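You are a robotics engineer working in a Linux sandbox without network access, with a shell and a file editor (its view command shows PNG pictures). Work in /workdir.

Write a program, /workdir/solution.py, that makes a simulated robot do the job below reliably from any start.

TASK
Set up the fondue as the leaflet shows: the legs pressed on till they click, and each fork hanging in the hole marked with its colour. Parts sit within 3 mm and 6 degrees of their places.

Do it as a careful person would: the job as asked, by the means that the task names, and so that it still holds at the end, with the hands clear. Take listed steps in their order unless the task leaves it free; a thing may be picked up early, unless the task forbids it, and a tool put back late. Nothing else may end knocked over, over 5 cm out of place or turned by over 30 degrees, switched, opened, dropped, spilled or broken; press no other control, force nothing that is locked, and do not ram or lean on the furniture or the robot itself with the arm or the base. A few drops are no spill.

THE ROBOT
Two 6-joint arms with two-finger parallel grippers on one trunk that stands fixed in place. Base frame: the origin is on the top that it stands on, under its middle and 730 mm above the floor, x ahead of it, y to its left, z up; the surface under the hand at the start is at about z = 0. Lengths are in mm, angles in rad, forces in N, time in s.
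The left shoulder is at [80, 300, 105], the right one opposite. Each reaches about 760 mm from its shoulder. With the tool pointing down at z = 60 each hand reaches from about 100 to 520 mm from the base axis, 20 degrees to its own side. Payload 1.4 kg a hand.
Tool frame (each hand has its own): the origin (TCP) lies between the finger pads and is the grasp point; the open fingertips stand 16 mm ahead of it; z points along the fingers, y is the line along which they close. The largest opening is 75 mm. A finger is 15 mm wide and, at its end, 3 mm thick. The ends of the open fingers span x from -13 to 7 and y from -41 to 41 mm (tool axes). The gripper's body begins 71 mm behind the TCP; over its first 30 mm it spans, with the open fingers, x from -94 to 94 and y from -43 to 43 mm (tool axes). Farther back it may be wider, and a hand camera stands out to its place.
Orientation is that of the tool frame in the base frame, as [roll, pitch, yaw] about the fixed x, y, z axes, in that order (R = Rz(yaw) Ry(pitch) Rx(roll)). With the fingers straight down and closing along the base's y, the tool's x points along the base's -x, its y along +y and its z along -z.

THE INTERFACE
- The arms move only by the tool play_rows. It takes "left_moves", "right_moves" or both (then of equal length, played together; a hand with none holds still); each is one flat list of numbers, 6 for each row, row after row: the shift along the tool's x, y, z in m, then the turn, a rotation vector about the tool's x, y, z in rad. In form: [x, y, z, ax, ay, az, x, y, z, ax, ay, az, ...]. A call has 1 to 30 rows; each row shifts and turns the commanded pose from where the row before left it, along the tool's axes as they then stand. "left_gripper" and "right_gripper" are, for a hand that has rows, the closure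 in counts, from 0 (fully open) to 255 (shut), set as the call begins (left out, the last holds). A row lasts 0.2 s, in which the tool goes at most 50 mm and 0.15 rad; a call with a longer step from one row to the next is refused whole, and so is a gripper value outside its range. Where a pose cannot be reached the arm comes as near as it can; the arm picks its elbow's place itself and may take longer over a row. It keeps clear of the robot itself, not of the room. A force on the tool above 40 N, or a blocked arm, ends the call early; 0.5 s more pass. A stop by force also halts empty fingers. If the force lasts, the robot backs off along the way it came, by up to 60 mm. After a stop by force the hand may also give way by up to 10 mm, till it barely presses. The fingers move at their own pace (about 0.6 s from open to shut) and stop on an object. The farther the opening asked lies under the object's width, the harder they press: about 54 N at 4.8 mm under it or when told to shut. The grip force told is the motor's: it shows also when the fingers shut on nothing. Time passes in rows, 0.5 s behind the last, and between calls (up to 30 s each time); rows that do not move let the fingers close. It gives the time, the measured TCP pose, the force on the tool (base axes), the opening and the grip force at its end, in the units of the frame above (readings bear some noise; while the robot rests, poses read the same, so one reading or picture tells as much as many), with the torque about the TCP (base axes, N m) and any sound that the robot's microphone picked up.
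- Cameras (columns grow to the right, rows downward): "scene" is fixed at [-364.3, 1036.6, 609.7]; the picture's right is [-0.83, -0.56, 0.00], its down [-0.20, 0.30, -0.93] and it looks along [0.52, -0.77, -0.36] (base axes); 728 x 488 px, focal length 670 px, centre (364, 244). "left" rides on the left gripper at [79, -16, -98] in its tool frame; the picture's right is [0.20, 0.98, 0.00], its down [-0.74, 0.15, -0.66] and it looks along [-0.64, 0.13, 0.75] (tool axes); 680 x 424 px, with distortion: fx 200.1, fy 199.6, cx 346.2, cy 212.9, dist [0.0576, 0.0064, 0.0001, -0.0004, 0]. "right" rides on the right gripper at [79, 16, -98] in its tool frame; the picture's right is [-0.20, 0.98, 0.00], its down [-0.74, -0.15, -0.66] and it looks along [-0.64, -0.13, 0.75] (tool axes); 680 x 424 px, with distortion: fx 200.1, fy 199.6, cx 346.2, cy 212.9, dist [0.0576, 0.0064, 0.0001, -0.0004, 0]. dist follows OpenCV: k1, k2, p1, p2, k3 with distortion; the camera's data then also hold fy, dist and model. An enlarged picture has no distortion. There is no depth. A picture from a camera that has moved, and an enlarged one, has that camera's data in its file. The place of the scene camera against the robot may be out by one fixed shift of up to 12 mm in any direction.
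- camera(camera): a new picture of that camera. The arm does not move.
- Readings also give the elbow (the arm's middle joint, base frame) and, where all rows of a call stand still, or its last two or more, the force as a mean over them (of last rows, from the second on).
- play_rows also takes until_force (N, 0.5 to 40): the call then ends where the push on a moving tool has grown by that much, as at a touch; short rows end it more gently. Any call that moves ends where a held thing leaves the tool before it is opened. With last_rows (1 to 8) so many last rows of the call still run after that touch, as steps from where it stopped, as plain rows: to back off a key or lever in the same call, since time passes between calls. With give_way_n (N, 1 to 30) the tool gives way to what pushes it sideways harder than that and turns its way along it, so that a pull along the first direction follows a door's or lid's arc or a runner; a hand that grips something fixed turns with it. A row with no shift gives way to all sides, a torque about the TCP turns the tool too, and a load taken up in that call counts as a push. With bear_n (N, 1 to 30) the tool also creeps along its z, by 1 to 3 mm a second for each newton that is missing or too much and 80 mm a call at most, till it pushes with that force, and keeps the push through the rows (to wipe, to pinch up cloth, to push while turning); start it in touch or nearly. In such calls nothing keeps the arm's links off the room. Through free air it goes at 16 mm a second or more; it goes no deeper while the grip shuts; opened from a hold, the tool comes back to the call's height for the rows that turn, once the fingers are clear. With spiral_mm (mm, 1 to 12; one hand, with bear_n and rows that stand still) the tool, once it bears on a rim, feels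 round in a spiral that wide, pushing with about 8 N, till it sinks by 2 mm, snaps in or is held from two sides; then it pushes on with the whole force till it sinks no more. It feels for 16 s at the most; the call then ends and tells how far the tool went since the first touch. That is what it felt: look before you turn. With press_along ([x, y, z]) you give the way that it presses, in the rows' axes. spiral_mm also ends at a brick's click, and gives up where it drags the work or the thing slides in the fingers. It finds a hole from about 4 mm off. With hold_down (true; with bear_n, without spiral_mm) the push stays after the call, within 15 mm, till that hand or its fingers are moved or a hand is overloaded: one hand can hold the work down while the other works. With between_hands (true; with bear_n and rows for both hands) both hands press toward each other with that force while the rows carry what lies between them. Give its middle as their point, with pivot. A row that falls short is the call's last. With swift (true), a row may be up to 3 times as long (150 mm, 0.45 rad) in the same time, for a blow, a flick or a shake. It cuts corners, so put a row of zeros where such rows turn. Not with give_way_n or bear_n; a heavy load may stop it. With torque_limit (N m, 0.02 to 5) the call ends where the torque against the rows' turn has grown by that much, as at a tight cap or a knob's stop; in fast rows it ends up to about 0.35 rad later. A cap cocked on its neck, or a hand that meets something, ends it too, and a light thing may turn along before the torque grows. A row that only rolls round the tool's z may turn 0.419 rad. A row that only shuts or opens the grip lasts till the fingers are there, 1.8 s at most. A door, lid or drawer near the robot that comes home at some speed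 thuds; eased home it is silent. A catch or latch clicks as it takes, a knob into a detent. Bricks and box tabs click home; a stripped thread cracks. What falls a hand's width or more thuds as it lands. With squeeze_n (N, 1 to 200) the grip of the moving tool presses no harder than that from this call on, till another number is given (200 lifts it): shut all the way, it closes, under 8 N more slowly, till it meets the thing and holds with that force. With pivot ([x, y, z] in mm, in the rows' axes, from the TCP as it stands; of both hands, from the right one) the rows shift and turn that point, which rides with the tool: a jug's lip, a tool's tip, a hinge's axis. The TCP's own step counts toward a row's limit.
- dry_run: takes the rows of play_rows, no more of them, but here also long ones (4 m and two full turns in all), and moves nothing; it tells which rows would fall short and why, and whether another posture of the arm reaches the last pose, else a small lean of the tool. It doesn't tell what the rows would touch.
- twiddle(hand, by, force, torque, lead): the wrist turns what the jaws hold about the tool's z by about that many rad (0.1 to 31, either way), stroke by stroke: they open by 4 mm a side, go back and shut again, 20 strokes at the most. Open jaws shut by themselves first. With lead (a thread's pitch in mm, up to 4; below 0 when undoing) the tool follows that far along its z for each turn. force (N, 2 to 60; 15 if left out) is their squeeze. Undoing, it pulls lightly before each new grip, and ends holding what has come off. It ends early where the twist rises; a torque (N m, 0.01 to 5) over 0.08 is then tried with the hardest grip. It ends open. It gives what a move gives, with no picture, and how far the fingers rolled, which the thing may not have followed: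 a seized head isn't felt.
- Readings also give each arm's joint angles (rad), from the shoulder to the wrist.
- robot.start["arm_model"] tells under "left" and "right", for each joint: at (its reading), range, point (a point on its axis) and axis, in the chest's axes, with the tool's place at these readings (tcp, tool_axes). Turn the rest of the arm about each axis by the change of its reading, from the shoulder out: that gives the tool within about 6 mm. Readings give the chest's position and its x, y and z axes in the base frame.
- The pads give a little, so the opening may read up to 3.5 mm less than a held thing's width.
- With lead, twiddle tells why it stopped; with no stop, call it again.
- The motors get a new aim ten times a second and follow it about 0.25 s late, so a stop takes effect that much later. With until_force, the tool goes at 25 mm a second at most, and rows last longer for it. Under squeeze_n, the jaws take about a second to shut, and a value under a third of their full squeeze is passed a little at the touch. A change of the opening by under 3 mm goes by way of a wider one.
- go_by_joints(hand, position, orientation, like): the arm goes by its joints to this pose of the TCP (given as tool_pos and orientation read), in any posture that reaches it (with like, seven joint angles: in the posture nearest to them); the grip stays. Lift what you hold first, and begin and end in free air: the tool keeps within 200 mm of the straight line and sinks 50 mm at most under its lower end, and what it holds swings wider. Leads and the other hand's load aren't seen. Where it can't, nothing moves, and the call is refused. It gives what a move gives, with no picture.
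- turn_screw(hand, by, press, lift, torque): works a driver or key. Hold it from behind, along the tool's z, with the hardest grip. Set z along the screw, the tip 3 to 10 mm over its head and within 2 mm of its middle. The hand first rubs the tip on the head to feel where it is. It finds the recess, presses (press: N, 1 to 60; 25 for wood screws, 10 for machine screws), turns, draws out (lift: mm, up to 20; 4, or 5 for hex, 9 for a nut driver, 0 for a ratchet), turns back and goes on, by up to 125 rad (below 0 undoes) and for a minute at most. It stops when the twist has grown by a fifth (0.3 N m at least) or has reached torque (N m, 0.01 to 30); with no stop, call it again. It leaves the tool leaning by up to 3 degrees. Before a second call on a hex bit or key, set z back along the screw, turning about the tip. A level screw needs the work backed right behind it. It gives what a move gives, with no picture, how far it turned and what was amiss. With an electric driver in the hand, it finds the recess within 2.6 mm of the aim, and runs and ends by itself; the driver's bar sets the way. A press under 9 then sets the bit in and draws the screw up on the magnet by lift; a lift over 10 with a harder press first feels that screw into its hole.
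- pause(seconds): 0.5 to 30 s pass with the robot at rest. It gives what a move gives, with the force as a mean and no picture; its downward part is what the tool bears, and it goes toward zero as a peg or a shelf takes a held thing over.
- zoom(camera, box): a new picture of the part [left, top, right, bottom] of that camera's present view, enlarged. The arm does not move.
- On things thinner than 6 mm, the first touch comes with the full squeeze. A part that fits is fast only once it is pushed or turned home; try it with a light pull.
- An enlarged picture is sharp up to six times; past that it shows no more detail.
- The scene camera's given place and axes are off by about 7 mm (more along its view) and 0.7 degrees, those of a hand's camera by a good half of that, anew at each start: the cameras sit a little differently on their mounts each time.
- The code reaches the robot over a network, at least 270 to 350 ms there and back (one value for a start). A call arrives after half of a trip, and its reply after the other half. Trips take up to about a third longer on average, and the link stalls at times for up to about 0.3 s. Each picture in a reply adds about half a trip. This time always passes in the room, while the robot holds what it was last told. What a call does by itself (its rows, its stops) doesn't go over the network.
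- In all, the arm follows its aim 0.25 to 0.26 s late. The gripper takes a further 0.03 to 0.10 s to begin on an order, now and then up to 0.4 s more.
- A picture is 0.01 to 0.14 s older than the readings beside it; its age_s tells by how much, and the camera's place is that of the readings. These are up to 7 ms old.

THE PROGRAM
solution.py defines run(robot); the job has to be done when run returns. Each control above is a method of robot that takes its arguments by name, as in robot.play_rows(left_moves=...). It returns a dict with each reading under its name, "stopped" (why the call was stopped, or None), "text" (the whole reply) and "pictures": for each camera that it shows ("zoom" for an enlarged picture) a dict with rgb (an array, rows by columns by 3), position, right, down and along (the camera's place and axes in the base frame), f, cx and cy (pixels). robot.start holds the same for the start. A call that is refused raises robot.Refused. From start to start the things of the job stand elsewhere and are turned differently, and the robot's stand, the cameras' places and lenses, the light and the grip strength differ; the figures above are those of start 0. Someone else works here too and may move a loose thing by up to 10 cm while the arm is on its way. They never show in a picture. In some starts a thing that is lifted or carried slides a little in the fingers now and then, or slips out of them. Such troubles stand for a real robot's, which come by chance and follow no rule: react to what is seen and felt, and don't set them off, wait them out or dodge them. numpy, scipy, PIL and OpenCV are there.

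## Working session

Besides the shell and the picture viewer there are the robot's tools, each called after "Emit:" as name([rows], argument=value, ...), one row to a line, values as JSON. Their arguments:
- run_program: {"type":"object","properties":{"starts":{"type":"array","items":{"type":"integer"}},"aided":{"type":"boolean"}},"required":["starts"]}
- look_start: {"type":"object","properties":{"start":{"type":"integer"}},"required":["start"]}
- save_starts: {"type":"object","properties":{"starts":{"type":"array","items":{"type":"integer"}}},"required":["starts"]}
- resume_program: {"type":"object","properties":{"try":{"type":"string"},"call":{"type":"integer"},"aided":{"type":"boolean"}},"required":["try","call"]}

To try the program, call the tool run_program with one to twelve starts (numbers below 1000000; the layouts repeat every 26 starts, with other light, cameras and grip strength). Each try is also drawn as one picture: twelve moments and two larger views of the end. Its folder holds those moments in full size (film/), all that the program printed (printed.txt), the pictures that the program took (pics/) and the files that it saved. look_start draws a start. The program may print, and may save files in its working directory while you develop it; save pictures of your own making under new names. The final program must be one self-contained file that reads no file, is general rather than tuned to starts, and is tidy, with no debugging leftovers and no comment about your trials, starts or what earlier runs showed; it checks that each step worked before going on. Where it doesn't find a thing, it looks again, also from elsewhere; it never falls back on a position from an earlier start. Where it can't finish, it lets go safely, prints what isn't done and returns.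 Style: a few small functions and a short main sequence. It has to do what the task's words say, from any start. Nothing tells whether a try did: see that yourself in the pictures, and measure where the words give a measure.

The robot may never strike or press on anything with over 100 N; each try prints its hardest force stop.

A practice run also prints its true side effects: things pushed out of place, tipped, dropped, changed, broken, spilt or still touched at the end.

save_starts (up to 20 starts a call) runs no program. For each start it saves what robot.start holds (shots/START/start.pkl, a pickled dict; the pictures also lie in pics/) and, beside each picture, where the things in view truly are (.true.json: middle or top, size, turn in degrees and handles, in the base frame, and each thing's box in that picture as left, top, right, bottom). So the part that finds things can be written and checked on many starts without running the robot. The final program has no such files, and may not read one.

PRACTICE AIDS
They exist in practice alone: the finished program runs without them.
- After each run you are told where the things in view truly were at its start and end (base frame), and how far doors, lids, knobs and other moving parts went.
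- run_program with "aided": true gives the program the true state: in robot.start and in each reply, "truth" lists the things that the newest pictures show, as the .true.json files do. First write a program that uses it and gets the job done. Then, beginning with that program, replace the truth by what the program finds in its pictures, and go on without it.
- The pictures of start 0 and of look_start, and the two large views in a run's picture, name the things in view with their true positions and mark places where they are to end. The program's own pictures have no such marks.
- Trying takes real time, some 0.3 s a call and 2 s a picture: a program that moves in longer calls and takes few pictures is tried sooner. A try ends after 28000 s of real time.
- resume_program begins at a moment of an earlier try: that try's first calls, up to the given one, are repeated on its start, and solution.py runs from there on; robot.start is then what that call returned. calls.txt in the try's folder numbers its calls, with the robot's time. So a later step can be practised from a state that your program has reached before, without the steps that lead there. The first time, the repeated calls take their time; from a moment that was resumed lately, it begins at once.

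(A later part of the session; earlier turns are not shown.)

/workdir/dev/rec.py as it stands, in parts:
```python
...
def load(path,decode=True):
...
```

View /workdir/runs/037_start763/film.png

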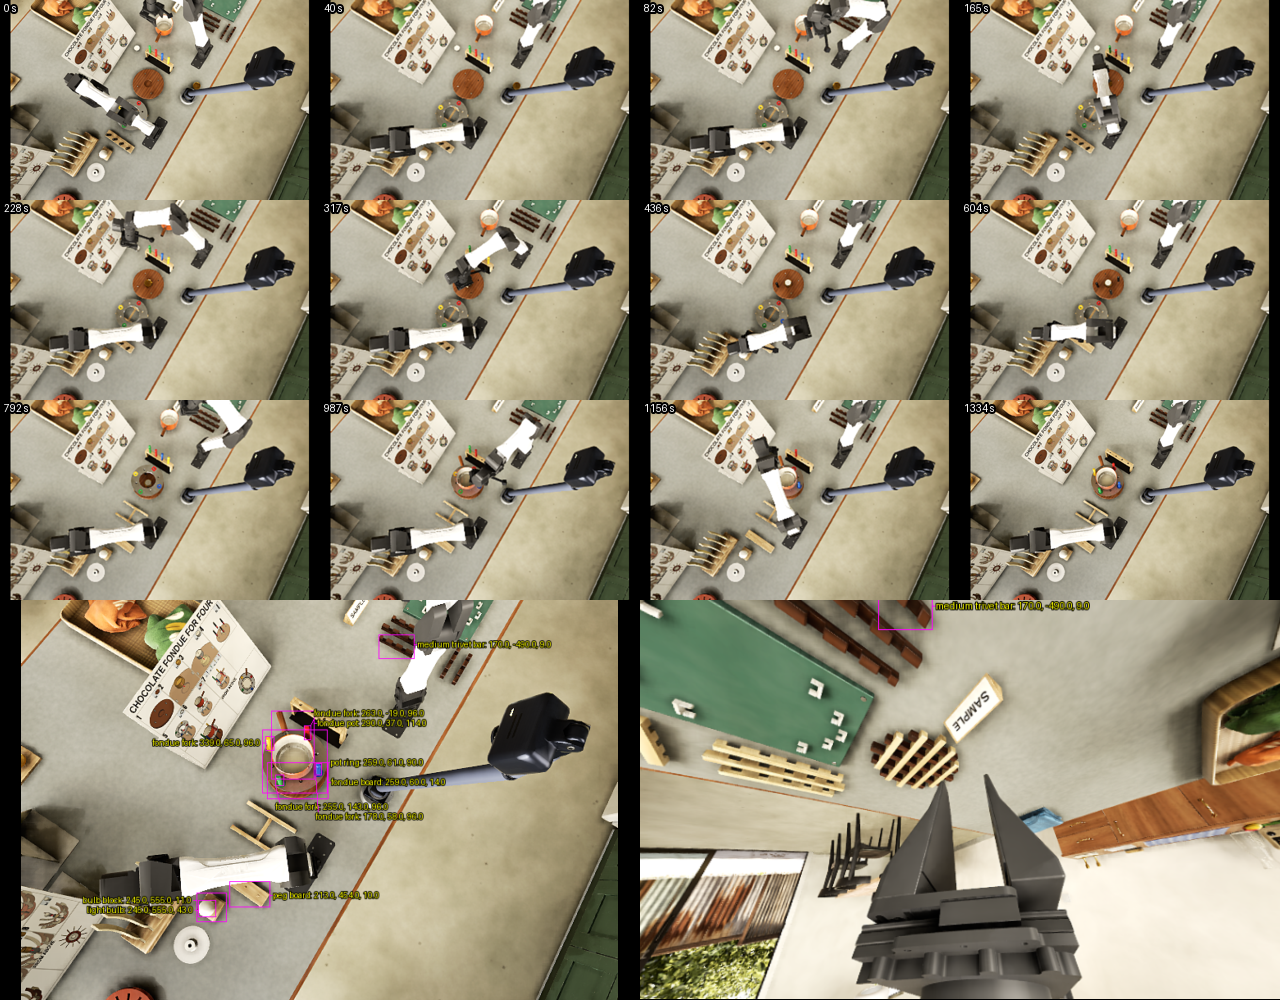

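Emit:
run_program(starts=[844,898,925,952,979,1006,1033,1060,1087,1114,1141,1168])

```text
start 844: the program ran to its end; ended at 1277 s after 651 calls; force stops 0; side effects: none; picture: runs/038_start844/film.png
truly, at the start (base frame, mm): fondue board middle [257.0, 114.0, 14.0], turned -89.0 degrees; burner cup middle [318.0, -305.0, 10.0], turned -37.0 degrees; tea light middle [8.0, -130.0, 8.0], turned 89.0 degrees; pot ring middle [244.0, 329.0, 18.0], turned -91.0 degrees; fondue pot middle [327.0, -170.0, 35.0], turned 4.0 degrees; fondue fork middle [306.0, -48.0, 89.0], turned -88.0 degrees; fondue fork middle [218.0, -51.0, 89.0], turned -88.0 degrees; fondue fork middle [350.0, -47.0, 89.0], turned -88.0 degrees; fondue fork middle [262.0, -49.0, 89.0], turned -88.0 degrees; fondue leg middle [140.0, 499.0, 53.0], turned -93.0 degrees; fondue leg middle [186.0, 497.0, 53.0], turned -93.0 degrees; fondue leg middle [232.0, 494.0, 53.0], turned -93.0 degrees; fondue leg middle [278.0, 492.0, 53.0], turned -93.0 degrees; ring rest middle [244.0, 329.0, 7.0], turned -91.0 degrees; sample sign middle [390.0, -495.0, 20.0], turned -90.0 degrees; leaflet middle [623.0, 172.0, 133.0], turned -90.0 degrees
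truly, at the end (base frame, mm): fondue board middle [257.0, 114.0, 14.0], turned -89.0 degrees; pot ring middle [257.0, 115.0, 90.0], turned -89.0 degrees; fondue pot middle [285.0, 89.0, 114.0], turned -44.0 degrees; fondue fork middle [257.0, 34.0, 96.0], turned -88.0 degrees; fondue fork middle [337.0, 117.0, 96.0], turned -91.0 degrees; fondue fork middle [256.0, 196.0, 96.0], turned -90.0 degrees; fondue fork middle [176.0, 113.0, 96.0], turned -89.0 degrees; fondue leg middle [210.0, 65.0, 57.0], turned -151.0 degrees; fondue leg middle [306.0, 67.0, 57.0], turned -150.0 degrees; light bulb middle [245.0, 605.0, 43.0], turned -90.0 degrees; sample sign middle [390.0, -495.0, 20.0], turned -90.0 degrees; lamp slat middle [404.0, 590.0, 71.0], turned 0.0 degrees; long trivet bar middle [170.0, -485.0, 9.0], turned 0.0 degrees; medium trivet bar middle [170.0, -440.0, 9.0], turned 0.0 degrees; peg board middle [209.0, 495.0, 10.0], turned -3.0 degrees; medium trivet bar middle [170.0, -530.0, 9.0], turned 0.0 degrees
The fondue is set up.

start 898: the program ran to its end; ended at 1400 s after 725 calls; force stops 0; side effects: none; picture: runs/038_start898/film.png
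truly, at the start (base frame, mm): fondue board middle [282.0, -491.0, 14.0], turned -87.0 degrees; burner cup middle [98.0, -831.0, 10.0], turned -37.0 degrees; tea light middle [175.0, -825.0, 8.0], turned -127.0 degrees; pot ring middle [370.0, -266.0, 18.0], turned -95.0 degrees; fondue pot middle [357.0, -811.0, 35.0], turned 149.0 degrees; fondue fork middle [310.0, -650.0, 89.0], turned -88.0 degrees; fondue fork middle [222.0, -654.0, 89.0], turned -88.0 degrees; fondue fork middle [353.0, -649.0, 89.0], turned -88.0 degrees; fondue fork middle [266.0, -652.0, 89.0], turned -88.0 degrees; fondue leg middle [241.0, -86.0, 53.0], turned -86.0 degrees; fondue leg middle [287.0, -83.0, 53.0], turned -86.0 degrees; fondue leg middle [333.0, -79.0, 53.0], turned -86.0 degrees; ring rest middle [370.0, -266.0, 7.0], turned -95.0 degrees; lamp slat middle [404.0, 180.0, 71.0], turned 0.0 degrees; lamp slat middle [404.0, 142.0, 71.0], turned 0.0 degrees; lamp slat middle [404.0, 104.0, 71.0], turned 0.0 degrees
truly, at the end (base frame, mm): fondue board middle [282.0, -491.0, 14.0], turned -87.0 degrees; burner cup middle [282.0, -490.0, 21.0], turned -5.0 degrees; pot ring middle [283.0, -490.0, 90.0], turned -88.0 degrees; fondue pot middle [314.0, -518.0, 114.0], turned -42.0 degrees; fondue fork middle [287.0, -571.0, 96.0], turned -86.0 degrees; fondue fork middle [365.0, -487.0, 96.0], turned -87.0 degrees; fondue fork middle [280.0, -410.0, 96.0], turned -86.0 degrees; fondue fork middle [203.0, -494.0, 96.0], turned -87.0 degrees; fondue leg middle [328.0, -440.0, 57.0], turned -128.0 degrees; fondue leg middle [237.0, -541.0, 57.0], turned -148.0 degrees; fondue leg middle [333.0, -536.0, 57.0], turned -141.0 degrees; fork holder middle [288.0, -651.0,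 43.0], turned 2.0 degrees; ring rest middle [370.0, -267.0, 7.0], turned -96.0 degrees; leaflet middle [599.0, 370.0, 133.0], turned -90.0 degrees; lamp slat middle [404.0, 180.0, 71.0], turned 0.0 degrees; leaflet middle [609.0, -427.0, 133.0], turned -84.0 degrees
leg: it does not go into its seat
The fondue is set up.

start 925: the program ran to its end; ended at 1266 s after 686 calls; force stops 0; side effects: none; picture: runs/038_start925/film.png
truly, at the start (base frame, mm): fondue board middle [254.0, 43.0, 14.0], turned -88.0 degrees; burner cup middle [-13.0, -235.0, 10.0], turned -177.0 degrees; tea light middle [164.0, -134.0, 8.0], turned -180.0 degrees; pot ring middle [359.0, 291.0, 18.0], turned -85.0 degrees; fondue pot middle [364.0, -279.0, 35.0], turned -138.0 degrees; fondue fork middle [338.0, -107.0, 89.0], turned -90.0 degrees; fondue fork middle [250.0, -107.0, 89.0], turned -90.0 degrees; fondue fork middle [382.0, -107.0, 89.0], turned -90.0 degrees; fondue fork middle [294.0, -107.0, 89.0], turned -90.0 degrees; fondue leg middle [292.0, 472.0, 53.0], turned -98.0 degrees; fondue leg middle [338.0, 465.0, 53.0], turned -98.0 degrees; fondue leg middle [383.0, 458.0, 53.0], turned -98.0 degrees; fondue leg middle [429.0, 452.0, 53.0], turned -98.0 degrees; light bulb middle [245.0, 555.0, 43.0], turned -90.0 degrees; locking plate middle [235.0, 675.0, 9.0], turned -90.0 degrees; bulb block middle [245.0, 555.0, 11.0], turned -90.0 degrees
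truly, at the end (base frame, mm): fondue board middle [253.0, 44.0, 14.0], turned -88.0 degrees; pot ring middle [254.0, 44.0, 90.0], turned -88.0 degrees; fondue pot middle [284.0, 20.0, 114.0], turned -40.0 degrees; fondue fork middle [256.0, -37.0, 96.0], turned -90.0 degrees; fondue fork middle [172.0, 42.0, 96.0], turned -88.0 degrees; fondue leg middle [300.0, 93.0, 57.0], turned -140.0 degrees; fondue leg middle [203.0, 90.0, 57.0], turned -149.0 degrees; fondue leg middle [207.0, -6.0, 57.0], turned -159.0 degrees; light bulb middle [245.0, 555.0, 43.0], turned -90.0 degrees; lamp slat middle [404.0, 540.0, 71.0], turned 0.0 degrees; lamp slat middle [404.0, 578.0, 71.0], turned 0.0 degrees; bulb block middle [245.0, 555.0, 11.0], turned -90.0 degrees; peg board middle [360.0, 462.0, 10.0], turned -8.0 degrees; medium trivet bar middle [170.0, -490.0, 9.0], turned 0.0 degrees; lamp slat middle [404.0, 616.0, 71.0], turned 0.0 degrees; long trivet bar middle [170.0, -535.0, 9.0], turned 0.0 degrees
ring: stopped in row 2 (left hand): the held thing left the tool; the commanded pose is now the measured one
The fondue is set up.

start 952: the program ran to its end; ended at 1352 s after 715 calls; force stops 0; side effects: none; picture: runs/038_start952/film.png
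truly, at the start (base frame, mm): fondue board middle [288.0, 112.0, 14.0], turned -89.0 degrees; burner cup middle [113.0, -95.0, 10.0], turned 69.0 degrees; tea light middle [180.0, -269.0, 8.0], turned -11.0 degrees; pot ring middle [283.0, 332.0, 18.0], turned -94.0 degrees; fondue pot middle [403.0, -225.0, 35.0], turned 94.0 degrees; fondue fork middle [304.0, -39.0, 89.0], turned -90.0 degrees; fondue fork middle [216.0, -39.0, 89.0], turned -90.0 degrees; fondue fork middle [348.0, -39.0, 89.0], turned -90.0 degrees; fondue fork middle [260.0, -39.0, 89.0], turned -90.0 degrees; fondue leg middle [259.0, 476.0, 53.0], turned -79.0 degrees; fondue leg middle [304.0, 485.0, 53.0], turned -79.0 degrees; fondue leg middle [349.0, 493.0, 53.0], turned -79.0 degrees; fondue leg middle [395.0, 502.0, 53.0], turned -79.0 degrees; light bulb middle [245.0, 605.0, 43.0], turned -90.0 degrees; bulb block middle [245.0, 605.0, 11.0], turned -90.0 degrees; locking plate middle [235.0, 725.0, 9.0], turned -90.0 degrees
truly, at the end (base frame, mm): fondue board middle [287.0, 111.0, 14.0], turned -89.0 degrees; pot ring middle [287.0, 110.0, 90.0], turned -89.0 degrees; fondue pot middle [315.0, 82.0, 114.0], turned -43.0 degrees; fondue fork middle [289.0, 29.0, 96.0], turned -87.0 degrees; fondue fork middle [368.0, 112.0, 96.0], turned -89.0 degrees; fondue fork middle [286.0, 191.0, 96.0], turned -89.0 degrees; fondue fork middle [207.0, 108.0, 96.0], turned -89.0 degrees; fondue leg middle [334.0, 160.0, 57.0], turned -127.0 degrees; fondue leg middle [238.0, 158.0, 57.0], turned -143.0 degrees; fondue leg middle [240.0, 62.0, 57.0], turned -126.0 degrees; fondue leg middle [336.0, 64.0, 57.0], turned -142.0 degrees; light bulb middle [245.0, 605.0, 43.0], turned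 -90.0 degrees; peg board middle [327.0, 489.0, 10.0], turned 11.0 degrees; lamp slat middle [404.0, 590.0, 71.0], turned 0.0 degrees; sample sign middle [390.0, -495.0, 20.0], turned -90.0 degrees; long trivet bar middle [170.0, -485.0, 9.0], turned 0.0 degrees
tea light: it does not go into its seat
The fondue is set up.

start 979: the program ran to its end; ended at 1367 s after 702 calls; force stops 0; side effects: none; picture: runs/038_start979/film.png
truly, at the start (base frame, mm): fondue board middle [270.0, 110.0, 14.0], turned -90.0 degrees; burner cup middle [36.0, -109.0, 10.0], turned 32.0 degrees; tea light middle [205.0, -303.0, 8.0], turned -3.0 degrees; pot ring middle [310.0, 331.0, 18.0], turned -89.0 degrees; fondue pot middle [360.0, -266.0, 35.0], turned -81.0 degrees; fondue fork middle [248.0, -69.0, 89.0], turned -101.0 degrees; fondue fork middle [162.0, -53.0, 89.0], turned -101.0 degrees; fondue fork middle [292.0, -78.0, 89.0], turned -101.0 degrees; fondue fork middle [205.0, -61.0, 89.0], turned -101.0 degrees; fondue leg middle [87.0, 500.0, 53.0], turned -101.0 degrees; fondue leg middle [132.0, 491.0, 53.0], turned -101.0 degrees; fondue leg middle [178.0, 482.0, 53.0], turned -101.0 degrees; ring rest middle [310.0, 331.0, 7.0], turned -89.0 degrees; sample sign middle [390.0, -495.0, 20.0], turned -90.0 degrees; medium trivet bar middle [170.0, -440.0, 9.0], turned 0.0 degrees; fork holder middle [227.0, -65.0, 43.0], turned -11.0 degrees
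truly, at the end (base frame, mm): fondue board middle [269.0, 111.0, 14.0], turned -90.0 degrees; pot ring middle [270.0, 110.0, 90.0], turned -90.0 degrees; fondue pot middle [298.0, 83.0, 114.0], turned -44.0 degrees; fondue fork middle [270.0, 30.0, 96.0], turned -88.0 degrees; fondue fork middle [352.0, 110.0, 96.0], turned -95.0 degrees; fondue fork middle [271.0, 191.0, 96.0], turned -91.0 degrees; fondue fork middle [190.0, 111.0, 96.0], turned -91.0 degrees; fondue leg middle [221.0, 63.0, 57.0], turned -151.0 degrees; fondue leg middle [317.0, 62.0, 57.0], turned -166.0 degrees; lamp slat middle [404.0, 590.0, 71.0], turned 0.0 degrees; lamp slat middle [404.0, 628.0, 71.0], turned 0.0 degrees; long trivet bar middle [170.0, -485.0, 9.0], turned 0.0 degrees; bulb block middle [245.0, 605.0, 11.0], turned -90.0 degrees; sample sign middle [390.0, -495.0, 20.0], turned -90.0 degrees; medium trivet bar middle [170.0, -530.0, 9.0], turned 0.0 degrees; medium trivet bar middle [170.0, -440.0, 9.0], turned 0.0 degrees
leg: it does not go into its seat
yellow fork: it does not go into its seat
The fondue is set up.

start 1006: the program ran to its end; ended at 1255 s after 656 calls; force stops 0; side effects: none; picture: runs/038_start1006/film.png
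truly, at the start (base frame, mm): fondue board middle [269.0, 14.0, 14.0], turned -92.0 degrees; burner cup middle [448.0, 86.0, 10.0], turned -88.0 degrees; tea light middle [135.0, -197.0, 8.0], turned -94.0 degrees; pot ring middle [297.0, 244.0, 18.0], turned -92.0 degrees; fondue pot middle [418.0, -314.0, 35.0], turned 15.0 degrees; fondue fork middle [338.0, -142.0, 89.0], turned -87.0 degrees; fondue fork middle [250.0, -147.0, 89.0], turned -87.0 degrees; fondue fork middle [382.0, -140.0, 89.0], turned -87.0 degrees; fondue fork middle [294.0, -145.0, 89.0], turned -87.0 degrees; fondue leg middle [269.0, 400.0, 53.0], turned -82.0 degrees; fondue leg middle [314.0, 406.0, 53.0], turned -82.0 degrees; fondue leg middle [360.0, 412.0, 53.0], turned -82.0 degrees; fondue leg middle [406.0, 419.0, 53.0], turned -82.0 degrees; locking plate middle [235.0, 625.0, 9.0], turned -90.0 degrees; light bulb middle [245.0, 505.0, 43.0], turned -90.0 degrees; bulb block middle [245.0, 505.0, 11.0], turned -90.0 degrees
truly, at the end (base frame, mm): fondue board middle [269.0, 14.0, 14.0], turned -93.0 degrees; burner cup middle [268.0, 15.0, 21.0], turned -114.0 degrees; pot ring middle [269.0, 15.0, 90.0], turned -93.0 degrees; fondue pot middle [298.0, -13.0, 114.0], turned -45.0 degrees; fondue fork middle [264.0, -66.0, 96.0], turned -90.0 degrees; fondue fork middle [349.0, 10.0, 96.0], turned -91.0 degrees; fondue fork middle [272.0, 96.0, 96.0], turned -92.0 degrees; fondue fork middle [188.0, 19.0, 96.0], turned -93.0 degrees; fondue leg middle [319.0, 60.0, 57.0], turned -137.0 degrees; fondue leg middle [223.0, 64.0, 57.0], turned -153.0 degrees; fondue leg middle [218.0, -32.0, 57.0], turned -153.0 degrees; fondue leg middle [315.0, -36.0, 57.0], turned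 -156.0 degrees; light bulb middle [245.0, 505.0, 43.0], turned -90.0 degrees; lamp slat middle [404.0, 490.0, 71.0], turned 0.0 degrees; lamp slat middle [404.0, 528.0, 71.0], turned 0.0 degrees; bulb block middle [245.0, 505.0, 11.0], turned -90.0 degrees
yellow fork: a pose is out of reach
yellow fork: a pose is out of reach
yellow fork: a pose is out of reach
yellow fork: a pose is out of reach
yellow fork: it does not go into its seat
The fondue is set up.

start 1033: the program ran to its end; ended at 1351 s after 719 calls; force stops 0; side effects: none; picture: runs/038_start1033/film.png
truly, at the start (base frame, mm): fondue board middle [270.0, 10.0, 14.0], turned -90.0 degrees; burner cup middle [271.0, -375.0, 10.0], turned 167.0 degrees; tea light middle [164.0, -147.0, 8.0], turned 56.0 degrees; pot ring middle [285.0, 231.0, 18.0], turned -89.0 degrees; fondue pot middle [498.0, -317.0, 35.0], turned -25.0 degrees; fondue fork middle [393.0, -152.0, 89.0], turned -79.0 degrees; fondue fork middle [307.0, -168.0, 89.0], turned -79.0 degrees; fondue fork middle [437.0, -143.0, 89.0], turned -79.0 degrees; fondue fork middle [350.0, -160.0, 89.0], turned -79.0 degrees; fondue leg middle [206.0, 401.0, 53.0], turned -82.0 degrees; fondue leg middle [251.0, 408.0, 53.0], turned -82.0 degrees; fondue leg middle [297.0, 414.0, 53.0], turned -82.0 degrees; fondue leg middle [342.0, 421.0, 53.0], turned -82.0 degrees; locking plate middle [235.0, 625.0, 9.0], turned -90.0 degrees; light bulb middle [245.0, 505.0, 43.0], turned -90.0 degrees; fork holder middle [372.0, -156.0, 43.0], turned 11.0 degrees
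truly, at the end (base frame, mm): fondue board middle [270.0, 10.0, 14.0], turned -90.0 degrees; pot ring middle [271.0, 11.0, 90.0], turned -90.0 degrees; fondue pot middle [299.0, -18.0, 114.0], turned -45.0 degrees; fondue fork middle [271.0, -70.0, 96.0], turned -91.0 degrees; fondue fork middle [352.0, 11.0, 96.0], turned -92.0 degrees; fondue fork middle [271.0, 92.0, 96.0], turned -61.0 degrees; fondue fork middle [189.0, 11.0, 96.0], turned -90.0 degrees; fondue leg middle [318.0, 58.0, 57.0], turned -134.0 degrees; fondue leg middle [222.0, 58.0, 57.0], turned -149.0 degrees; fondue leg middle [222.0, -38.0, 57.0], turned -142.0 degrees; fondue leg middle [318.0, -38.0, 57.0], turned -147.0 degrees; light bulb middle [245.0, 505.0, 43.0], turned -90.0 degrees; lamp slat middle [404.0, 490.0, 71.0], turned 0.0 degrees; lamp slat middle [404.0, 528.0, 71.0], turned 0.0 degrees; lamp slat middle [404.0, 566.0, 71.0], turned 0.0 degrees; bulb block middle [245.0, 505.0, 11.0], turned -90.0 degrees
leg: it does not go into its seat
leg: it does not go into its seat
blue fork: it does not go into its seat
The fondue is set up.

start 1060: the program ran to its end; ended at 1246 s after 649 calls; force stops 0; side effects: none; picture: runs/038_start1060/film.png
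truly, at the start (base frame, mm): fondue board middle [286.0, 112.0, 14.0], turned -90.0 degrees; burner cup middle [414.0, -96.0, 10.0], turned 1.0 degrees; tea light middle [158.0, -217.0, 8.0], turned 134.0 degrees; pot ring middle [288.0, 330.0, 18.0], turned -88.0 degrees; fondue pot middle [346.0, -286.0, 35.0], turned -135.0 degrees; fondue fork middle [239.0, -38.0, 89.0], turned -89.0 degrees; fondue fork middle [151.0, -39.0, 89.0], turned -89.0 degrees; fondue fork middle [283.0, -38.0, 89.0], turned -89.0 degrees; fondue fork middle [195.0, -38.0, 89.0], turned -89.0 degrees; fondue leg middle [138.0, 529.0, 53.0], turned -91.0 degrees; fondue leg middle [184.0, 528.0, 53.0], turned -91.0 degrees; fondue leg middle [230.0, 527.0, 53.0], turned -91.0 degrees; fondue leg middle [276.0, 526.0, 53.0], turned -91.0 degrees; ring rest middle [288.0, 330.0, 7.0], turned -88.0 degrees; sample sign middle [390.0, -495.0, 20.0], turned -90.0 degrees; leaflet middle [584.0, 112.0, 133.0], turned -81.0 degrees
truly, at the end (base frame, mm): fondue board middle [286.0, 112.0, 14.0], turned -90.0 degrees; pot ring middle [286.0, 112.0, 90.0], turned -90.0 degrees; fondue pot middle [315.0, 86.0, 114.0], turned -43.0 degrees; fondue fork middle [285.0, 31.0, 96.0], turned -91.0 degrees; fondue fork middle [367.0, 112.0, 96.0], turned -90.0 degrees; fondue fork middle [286.0, 193.0, 96.0], turned -90.0 degrees; fondue fork middle [205.0, 113.0, 96.0], turned -91.0 degrees; fondue leg middle [238.0, 64.0, 57.0], turned -138.0 degrees; fondue leg middle [334.0, 64.0, 57.0], turned -137.0 degrees; light bulb middle [245.0, 605.0, 43.0], turned -90.0 degrees; lamp slat middle [404.0, 590.0, 71.0], turned 0.0 degrees; peg board middle [207.0, 527.0, 10.0], turned -1.0 degrees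; sample sign middle [390.0, -495.0, 20.0], turned -90.0 degrees; long trivet bar middle [170.0, -485.0, 9.0], turned 0.0 degrees; lamp slat middle [404.0, 628.0, 71.0], turned 0.0 degrees; medium trivet bar middle [170.0, -440.0, 9.0], turned 0.0 degrees
The fondue is set up.

start 1087: the program ran to its end; ended at 1264 s after 679 calls; force stops 0; side effects: none; picture: runs/038_start1087/film.png
truly, at the start (base frame, mm): fondue board middle [296.0, 104.0, 14.0], turned -91.0 degrees; burner cup middle [85.0, -81.0, 10.0], turned -113.0 degrees; tea light middle [173.0, -165.0, 8.0], turned 119.0 degrees; pot ring middle [268.0, 334.0, 18.0], turned -97.0 degrees; fondue pot middle [392.0, -292.0, 35.0], turned -57.0 degrees; fondue fork middle [304.0, -66.0, 89.0], turned -101.0 degrees; fondue fork middle [217.0, -50.0, 89.0], turned -101.0 degrees; fondue fork middle [347.0, -74.0, 89.0], turned -101.0 degrees; fondue fork middle [260.0, -58.0, 89.0], turned -101.0 degrees; fondue leg middle [277.0, 484.0, 53.0], turned -89.0 degrees; fondue leg middle [323.0, 484.0, 53.0], turned -89.0 degrees; fondue leg middle [369.0, 485.0, 53.0], turned -89.0 degrees; fondue leg middle [415.0, 485.0, 53.0], turned -89.0 degrees; light bulb middle [245.0, 605.0, 43.0], turned -90.0 degrees; bulb block middle [245.0, 605.0, 11.0], turned -90.0 degrees; locking plate middle [235.0, 725.0, 9.0], turned -90.0 degrees
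truly, at the end (base frame, mm): fondue board middle [296.0, 104.0, 14.0], turned -91.0 degrees; pot ring middle [296.0, 104.0, 90.0], turned -92.0 degrees; fondue pot middle [324.0, 75.0, 114.0], turned -47.0 degrees; fondue fork middle [294.0, 24.0, 96.0], turned -92.0 degrees; fondue fork middle [377.0, 101.0, 96.0], turned -92.0 degrees; fondue fork middle [298.0, 185.0, 96.0], turned -94.0 degrees; fondue fork middle [215.0, 106.0, 96.0], turned -93.0 degrees; fondue leg middle [345.0, 151.0, 57.0], turned -133.0 degrees; fondue leg middle [249.0, 153.0, 57.0], turned -140.0 degrees; fondue leg middle [247.0, 57.0, 57.0], turned -153.0 degrees; fondue leg middle [343.0, 55.0, 57.0], turned -144.0 degrees; light bulb middle [245.0, 605.0, 43.0], turned -90.0 degrees; lamp slat middle [404.0, 590.0, 71.0], turned 0.0 degrees; long trivet bar middle [170.0, -485.0, 9.0], turned 0.0 degrees; peg board middle [346.0, 484.0, 10.0], turned 1.0 degrees; medium trivet bar middle [170.0, -440.0, 9.0], turned 0.0 degrees
leg: it does not go into its seat
leg: it does not go into its seat
The fondue is set up.

start 1114: the program ran to its end; ended at 1205 s after 655 calls; force stops 0; side effects: none; picture: runs/038_start1114/film.png
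truly, at the start (base frame, mm): fondue board middle [264.0, 4.0, 14.0], turned -87.0 degrees; burner cup middle [63.0, -105.0, 10.0], turned 163.0 degrees; tea light middle [136.0, -216.0, 8.0], turned -40.0 degrees; pot ring middle [239.0, 227.0, 18.0], turned -89.0 degrees; fondue pot middle [484.0, -341.0, 35.0], turned 146.0 degrees; fondue fork middle [366.0, -168.0, 89.0], turned -80.0 degrees; fondue fork middle [280.0, -184.0, 89.0], turned -80.0 degrees; fondue fork middle [409.0, -160.0, 89.0], turned -80.0 degrees; fondue fork middle [323.0, -176.0, 89.0], turned -80.0 degrees; fondue leg middle [320.0, 405.0, 53.0], turned -86.0 degrees; fondue leg middle [366.0, 408.0, 53.0], turned -86.0 degrees; fondue leg middle [412.0, 412.0, 53.0], turned -86.0 degrees; fondue leg middle [458.0, 415.0, 53.0], turned -86.0 degrees; fork holder middle [345.0, -172.0, 43.0], turned 10.0 degrees; peg board middle [389.0, 410.0, 10.0], turned 4.0 degrees; lamp slat middle [404.0, 490.0, 71.0], turned 0.0 degrees
truly, at the end (base frame, mm): fondue board middle [264.0, 4.0, 14.0], turned -87.0 degrees; pot ring middle [264.0, 4.0, 90.0], turned -88.0 degrees; fondue pot middle [291.0, -22.0, 114.0], turned -43.0 degrees; fondue fork middle [267.0, -76.0, 96.0], turned -91.0 degrees; fondue fork middle [345.0, 8.0, 96.0], turned -89.0 degrees; fondue fork middle [260.0, 86.0, 96.0], turned -59.0 degrees; fondue fork middle [182.0, 2.0, 96.0], turned -88.0 degrees; fondue leg middle [309.0, 55.0, 57.0], turned -145.0 degrees; fondue leg middle [213.0, 50.0, 57.0], turned -156.0 degrees; fondue leg middle [218.0, -46.0, 57.0], turned -169.0 degrees; fondue leg middle [314.0, -41.0, 57.0], turned -155.0 degrees; lamp slat middle [404.0, 490.0, 71.0], turned 0.0 degrees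; lamp slat middle [404.0, 528.0, 71.0], turned 0.0 degrees; bulb block middle [245.0, 505.0, 11.0], turned -90.0 degrees; lamp slat middle [404.0, 566.0, 71.0], turned 0.0 degrees; lamp slat middle [404.0, 604.0, 71.0], turned 0.0 degrees
leg: it does not go into its seat
The fondue is set up.

start 1141: the program ran to its end; ended at 1429 s after 754 calls; force stops 0; side effects: none; picture: runs/038_start1141/film.png
truly, at the start (base frame, mm): fondue board middle [281.0, -197.0, 14.0], turned -92.0 degrees; burner cup middle [224.0, -474.0, 10.0], turned 158.0 degrees; tea light middle [209.0, -617.0, 8.0], turned -148.0 degrees; pot ring middle [282.0, 33.0, 18.0], turned -88.0 degrees; fondue pot middle [377.0, -535.0, 35.0], turned -91.0 degrees; fondue fork middle [374.0, -364.0, 89.0], turned -78.0 degrees; fondue fork middle [288.0, -382.0, 89.0], turned -78.0 degrees; fondue fork middle [417.0, -354.0, 89.0], turned -78.0 degrees; fondue fork middle [331.0, -373.0, 89.0], turned -78.0 degrees; fondue leg middle [184.0, 179.0, 53.0], turned -77.0 degrees; fondue leg middle [229.0, 189.0, 53.0], turned -77.0 degrees; fondue leg middle [274.0, 199.0, 53.0], turned -77.0 degrees; fondue leg middle [319.0, 209.0, 53.0], turned -77.0 degrees; lamp slat middle [404.0, 290.0, 71.0], turned 0.0 degrees; lamp slat middle [404.0, 328.0, 71.0], turned 0.0 degrees; lamp slat middle [404.0, 366.0, 71.0], turned 0.0 degrees
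truly, at the end (base frame, mm): fondue board middle [280.0, -198.0, 14.0], turned -92.0 degrees; pot ring middle [281.0, -198.0, 90.0], turned -92.0 degrees; fondue pot middle [310.0, -228.0, 114.0], turned -46.0 degrees; fondue fork middle [279.0, -279.0, 96.0], turned -91.0 degrees; fondue fork middle [363.0, -201.0, 96.0], turned -91.0 degrees; fondue fork middle [284.0, -117.0, 96.0], turned -97.0 degrees; fondue fork middle [200.0, -195.0, 96.0], turned -92.0 degrees; fondue leg middle [234.0, -148.0, 57.0], turned -136.0 degrees; fondue leg middle [327.0, -248.0, 57.0], turned -127.0 degrees; lamp slat middle [404.0, 480.0, 71.0], turned 0.0 degrees; lamp slat middle [404.0, 442.0, 71.0], turned 0.0 degrees; lamp slat middle [404.0, 404.0, 71.0], turned 0.0 degrees; lamp slat middle [404.0, 366.0, 71.0], turned 0.0 degrees; locking plate middle [235.0, 425.0, 9.0], turned -90.0 degrees; fork holder middle [353.0, -368.0, 43.0], turned 12.0 degrees; slat rack middle [372.0, 385.0, 15.0], turned 0.0 degrees
leg: it does not go into its seat
leg: it does not go into its seat
green fork: it does not go into its seat
The fondue is set up.

start 1168: the program ran to its end; ended at 1204 s after 645 calls; force stops 0; side effects: none; picture: runs/038_start1168/film.png
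truly, at the start (base frame, mm): fondue board middle [260.0, 119.0, 14.0], turned -90.0 degrees; burner cup middle [256.0, -146.0, 10.0], turned 155.0 degrees; tea light middle [142.0, -187.0, 8.0], turned -162.0 degrees; pot ring middle [228.0, 341.0, 18.0], turned -97.0 degrees; fondue pot middle [347.0, -298.0, 35.0], turned -148.0 degrees; fondue fork middle [224.0, -40.0, 89.0], turned -90.0 degrees; fondue fork middle [356.0, -40.0, 89.0], turned -90.0 degrees; fondue leg middle [171.0, 499.0, 53.0], turned -91.0 degrees; fondue leg middle [217.0, 499.0, 53.0], turned -91.0 degrees; fondue leg middle [263.0, 498.0, 53.0], turned -91.0 degrees; fondue leg middle [309.0, 498.0, 53.0], turned -91.0 degrees; ring rest middle [228.0, 341.0, 7.0], turned -97.0 degrees; sample sign middle [390.0, -495.0, 20.0], turned -90.0 degrees; leaflet middle [578.0, 86.0, 133.0], turned -103.0 degrees; peg board middle [240.0, 498.0, 10.0], turned -1.0 degrees; fork holder middle [290.0, -40.0, 43.0], turned 0.0 degrees
truly, at the end (base frame, mm): fondue board middle [260.0, 119.0, 14.0], turned -90.0 degrees; burner cup middle [259.0, 119.0, 21.0], turned 171.0 degrees; pot ring middle [260.0, 120.0, 90.0], turned -90.0 degrees; fondue pot middle [289.0, 92.0, 114.0], turned -43.0 degrees; fondue fork middle [260.0, 39.0, 96.0], turned -89.0 degrees; fondue fork middle [341.0, 120.0, 96.0], turned -90.0 degrees; fondue fork middle [260.0, 200.0, 96.0], turned -93.0 degrees; fondue fork middle [179.0, 119.0, 96.0], turned -90.0 degrees; fondue leg middle [308.0, 167.0, 57.0], turned -130.0 degrees; fondue leg middle [211.0, 167.0, 57.0], turned -137.0 degrees; fondue leg middle [211.0, 71.0, 57.0], turned -153.0 degrees; fondue leg middle [308.0, 71.0, 57.0], turned -135.0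 degrees; light bulb middle [245.0, 605.0, 43.0], turned -90.0 degrees; peg board middle [239.0, 498.0, 10.0], turned -1.0 degrees; lamp slat middle [404.0, 590.0, 71.0], turned 0.0 degrees; sample sign middle [390.0, -495.0, 20.0], turned -90.0 degrees
The fondue is set up.
```

Emit:
run_program(starts=[871,1195])

```text
start 871: the program ran to its end; ended at 1481 s after 790 calls; force stops 0; side effects: none; picture: runs/039_start871/film.png
truly, at the start (base frame, mm): fondue board middle [300.0, 8.0, 14.0], turned -95.0 degrees; burner cup middle [30.0, -113.0, 10.0], turned 143.0 degrees; pot ring middle [337.0, 230.0, 18.0], turned -89.0 degrees; fondue pot middle [353.0, -379.0, 35.0], turned -163.0 degrees; fondue fork middle [319.0, -153.0, 89.0], turned -93.0 degrees; fondue fork middle [231.0, -149.0, 89.0], turned -93.0 degrees; fondue fork middle [363.0, -155.0, 89.0], turned -93.0 degrees; fondue fork middle [275.0, -151.0, 89.0], turned -93.0 degrees; fondue leg middle [287.0, 378.0, 53.0], turned -73.0 degrees; fondue leg middle [331.0, 391.0, 53.0], turned -73.0 degrees; fondue leg middle [375.0, 405.0, 53.0], turned -73.0 degrees; fondue leg middle [419.0, 418.0, 53.0], turned -73.0 degrees; ring rest middle [337.0, 230.0, 7.0], turned -89.0 degrees; peg board middle [353.0, 398.0, 10.0], turned 17.0 degrees; fork holder middle [297.0, -152.0, 43.0], turned -3.0 degrees; lamp slat middle [404.0, 490.0, 71.0], turned 0.0 degrees
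truly, at the end (base frame, mm): fondue board middle [300.0, 8.0, 14.0], turned -95.0 degrees; pot ring middle [300.0, 8.0, 90.0], turned -96.0 degrees; fondue pot middle [325.0, -21.0, 114.0], turned -50.0 degrees; fondue fork middle [292.0, -72.0, 96.0], turned -94.0 degrees; fondue fork middle [380.0, -1.0, 96.0], turned -95.0 degrees; fondue fork middle [307.0, 88.0, 96.0], turned -77.0 degrees; fondue fork middle [219.0, 16.0, 96.0], turned -95.0 degrees; fondue leg middle [256.0, 60.0, 57.0], turned -134.0 degrees; fondue leg middle [248.0, -36.0, 57.0], turned -141.0 degrees; fondue leg middle [344.0, -44.0, 57.0], turned -134.0 degrees; light bulb middle [245.0, 505.0, 43.0], turned -90.0 degrees; lamp slat middle [404.0, 490.0, 71.0], turned 0.0 degrees; lamp slat middle [404.0, 528.0, 71.0], turned 0.0 degrees; lamp slat middle [404.0, 566.0, 71.0], turned 0.0 degrees; bulb block middle [245.0, 505.0, 11.0], turned -90.0 degrees; lamp slat middle [404.0, 604.0, 71.0], turned 0.0 degrees
leg: it does not go into its seat
leg: it does not go into its seat
leg: it does not go into its seat
leg: it does not go into its seat
leg: it does not go into its seat
leg: it does not go into its seat
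The fondue is set up.

start 1195: the program ran to its end; ended at 1432 s after 728 calls; force stops 0; side effects: none; picture: runs/039_start1195/film.png
truly, at the start (base frame, mm): fondue board middle [270.0, 10.0, 14.0], turned -90.0 degrees; burner cup middle [156.0, -331.0, 10.0], turned 162.0 degrees; tea light middle [171.0, -239.0, 8.0], turned -83.0 degrees; pot ring middle [224.0, 223.0, 18.0], turned -89.0 degrees; fondue pot middle [327.0, -334.0, 35.0], turned 71.0 degrees; fondue fork middle [328.0, -154.0, 89.0], turned -90.0 degrees; fondue fork middle [240.0, -153.0, 89.0], turned -90.0 degrees; fondue fork middle [372.0, -154.0, 89.0], turned -90.0 degrees; fondue fork middle [284.0, -153.0, 89.0], turned -90.0 degrees; fondue leg middle [301.0, 394.0, 53.0], turned -88.0 degrees; fondue leg middle [347.0, 395.0, 53.0], turned -88.0 degrees; fondue leg middle [393.0, 396.0, 53.0], turned -88.0 degrees; fondue leg middle [439.0, 397.0, 53.0], turned -88.0 degrees; peg board middle [370.0, 396.0, 10.0], turned 2.0 degrees; fork holder middle [306.0, -154.0, 43.0], turned 0.0 degrees; lamp slat middle [404.0, 490.0, 71.0], turned 0.0 degrees
truly, at the end (base frame, mm): fondue board middle [270.0, 10.0, 14.0], turned -90.0 degrees; pot ring middle [270.0, 10.0, 90.0], turned -91.0 degrees; fondue pot middle [298.0, -16.0, 114.0], turned -45.0 degrees; fondue fork middle [269.0, -71.0, 96.0], turned -91.0 degrees; fondue fork middle [351.0, 10.0, 96.0], turned -90.0 degrees; fondue fork middle [271.0, 91.0, 96.0], turned -66.0 degrees; fondue fork middle [189.0, 11.0, 96.0], turned -43.0 degrees; fondue leg middle [318.0, 58.0, 57.0], turned -136.0 degrees; fondue leg middle [222.0, 58.0, 57.0], turned -153.0 degrees; fondue leg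 middle [221.0, -38.0, 57.0], turned -173.0 degrees; fondue leg middle [317.0, -38.0, 57.0], turned -158.0 degrees; light bulb middle [245.0, 505.0, 43.0], turned -90.0 degrees; lamp slat middle [404.0, 490.0, 71.0], turned 0.0 degrees; lamp slat middle [404.0, 528.0, 71.0], turned 0.0 degrees; lamp slat middle [404.0, 566.0, 71.0], turned 0.0 degrees; bulb block middle [245.0, 505.0, 11.0], turned -90.0 degrees
leg: it does not go into its seat
red fork: it does not go into its seat
The fondue is set up.
```

```bash
cd /workdir; python3 - <<'E'
import glob,cv2,numpy as np
d='runs/038_start925/'
P=sorted(glob.glob(d+'pics/*zoom.png'),key=lambda p:int(p.split('/')[-1].split('_')[0]))
print([p.split('/')[-1][:-9] for p in P[-48:]])
f=cv2.imread(d+'film.png'); print(f.shape)
top=np.hstack([f[600:1000,:640],cv2.resize(cv2.imread(sorted(glob.glob(d+'film/*'))[-1]),(640,400))])
T=[cv2.putText(cv2.resize(cv2.imread(p),(213,133)),p.split('/')[-1][:-9],(3,14),0,.5,(0,255,255),2) for p in P[-36:]]
g=np.vstack([np.hstack(T[i:i+6]) for i in range(0,36,6)])
cv2.imwrite('dev/v925.png',np.vstack([top[:,:1278],g]))
E
```

```text
['589', '592', '595', '599', '605', '606', '608', '609', '611', '612', '615', '616', '618', '619', '631', '632', '645', '648', '651', '654', '660', '661', '666', '667', '669', '670', '672', '673', '675', '676', '688', '689', '701', '704', '707', '710', '714', '715', '717', '718', '722', '723', '725', '726', '728', '729', '740', '741']
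(1000, 1280, 3)
```

View /workdir/dev/v925.png

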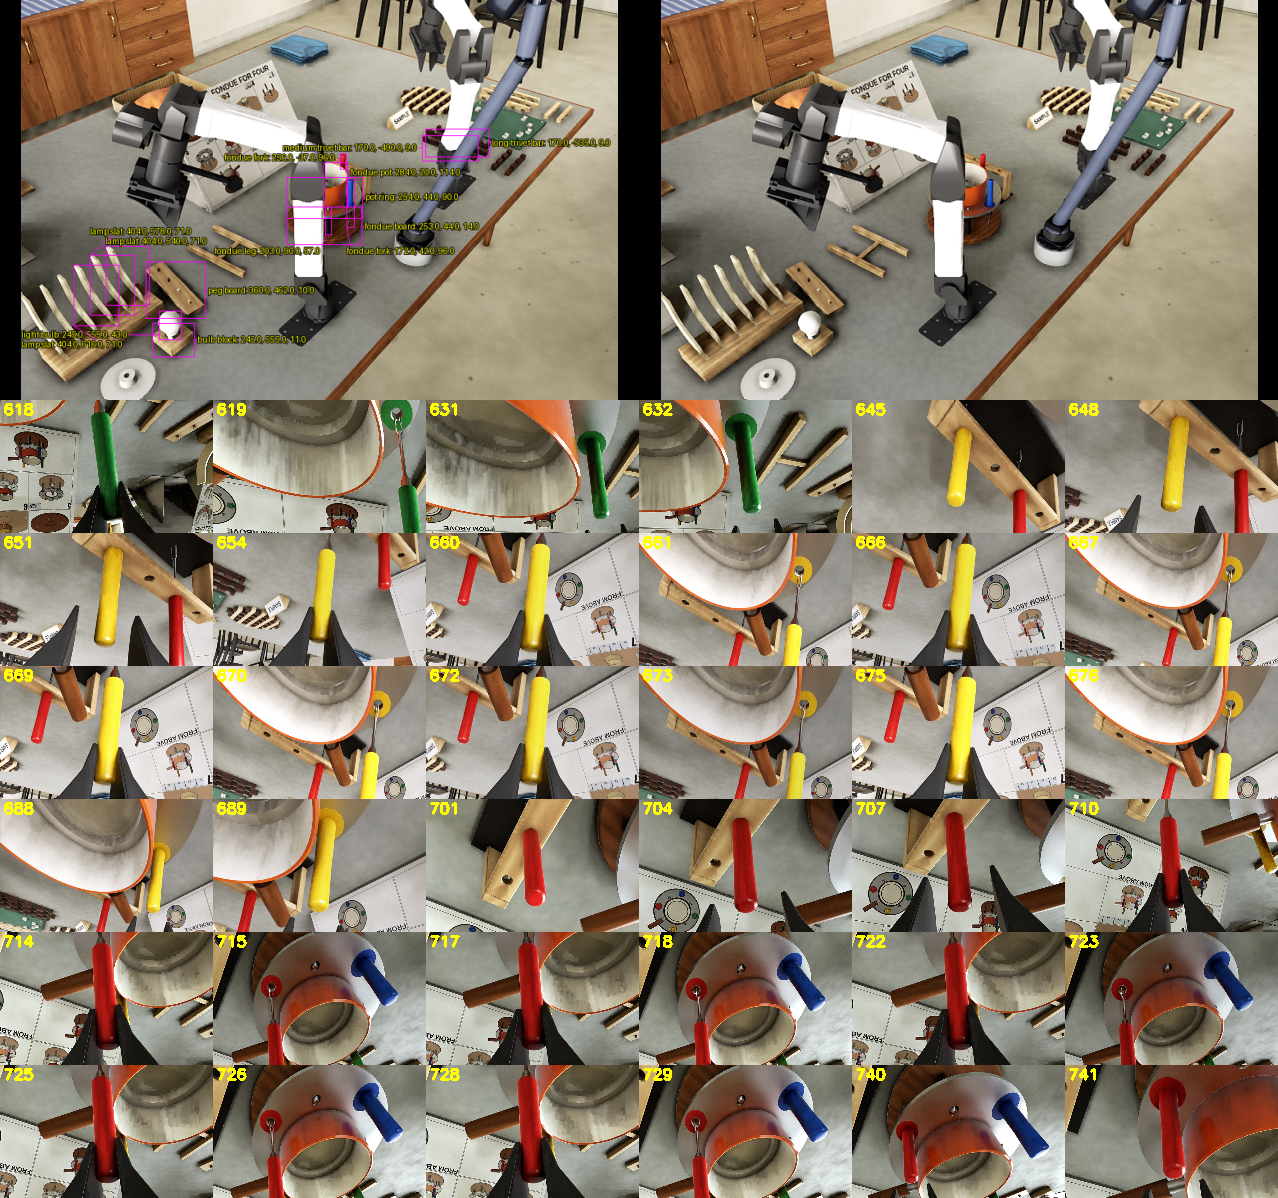

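```bash
cd /workdir; python3 - <<'E'
import glob,cv2,json,numpy as np
B={0:(270,10),1:(295,105),2:(263,61),3:(277,97),4:(270,110),5:(233,12),6:(227,114),7:(254,106),8:(270,110),9:(259,60),10:(270,110),11:(244,114),12:(257,114),13:(300,8),14:(282,-491),15:(254,43),16:(288,112),17:(270,110),18:(269,14),19:(270,10),20:(286,112),21:(296,104),22:(264,4),23:(281,-197),24:(260,119),25:(270,10)}
T=[]
for d in sorted(glob.glob('runs/03[789]_*')):
    s=int(d.split('start')[1]); num=lambda p:int(p.split('/')[-1].split('_')[0])
    P=sorted(glob.glob(d+'/pics/*zoom.png'),key=num); best=None
    for p in P:
        j=json.load(open(p[:-3]+'json')); v=np.array([j['right'],j['down'],j['along']])@(np.r_[B[s%26],30]-j['position'])
        u=v[:2]/v[2]*j['f']+[j['cx'],j['cy']]
        if 60<v[2]<260 and 120<u[0]<560 and 70<u[1]<350:
            c=abs(num(p)/num(P[-1])-.47)
            if best is None or c<best[0]: best=c,p,u,j['f']/v[2]
    _,p,u,k=best; im=cv2.imread(p); a=180/(130*k)
    T.append(cv2.putText(cv2.warpAffine(im,np.array([[a,0,90-a*u[0]],[0,a,90-a*u[1]]]),(180,180)),str(s),(3,14),0,.5,(0,255,255),2))
T+=[T[0]*0]*2
cv2.imwrite('dev/vlights.png',np.vstack([np.hstack(T[i:i+7]) for i in range(0,28,7)]))
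E
for k in "does not go into" "left the tool" "not where it was" "out of reach" "in the way" "is set up"; do echo "$k: $(grep -l "$k" runs/03[789]_*/printed.txt | wc -l)"; done; cmp solution.py runs/039_start871/solution.py && echo same
```

```text
does not go into: 18
left the tool: 1
not where it was: 2
out of reach: 1
in the way: 1
is set up: 26
same
```

View /workdir/dev/vlights.png

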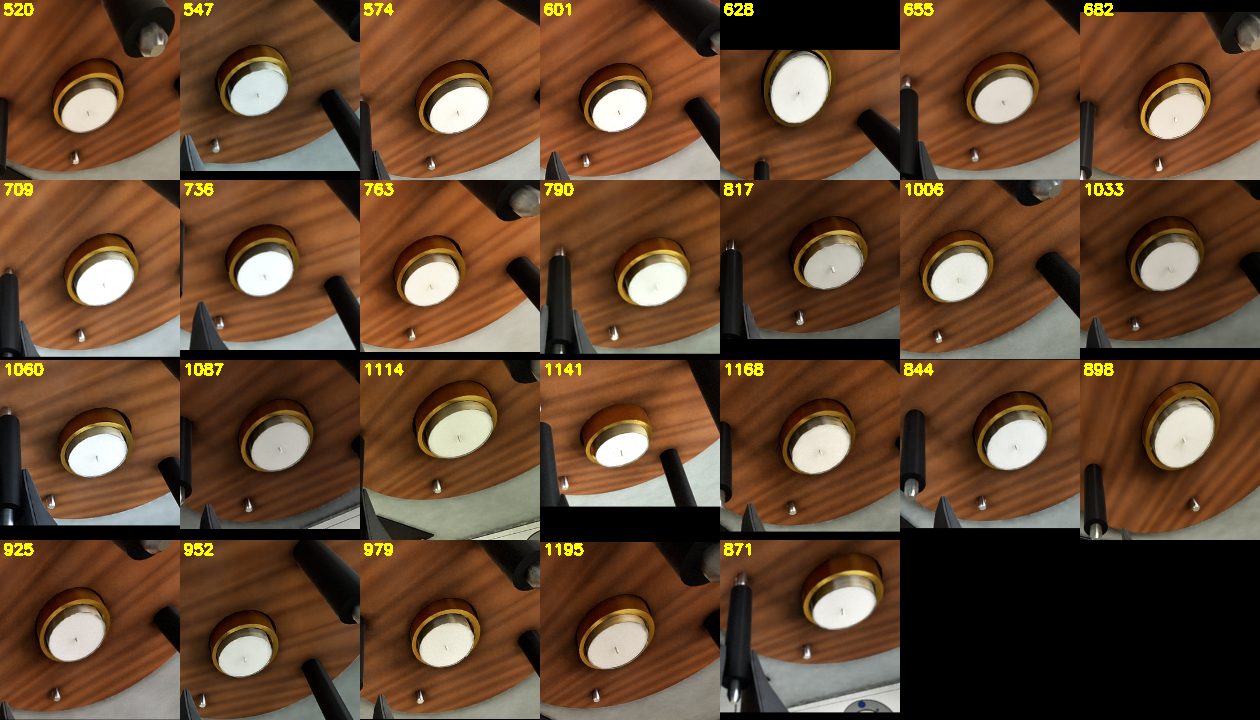

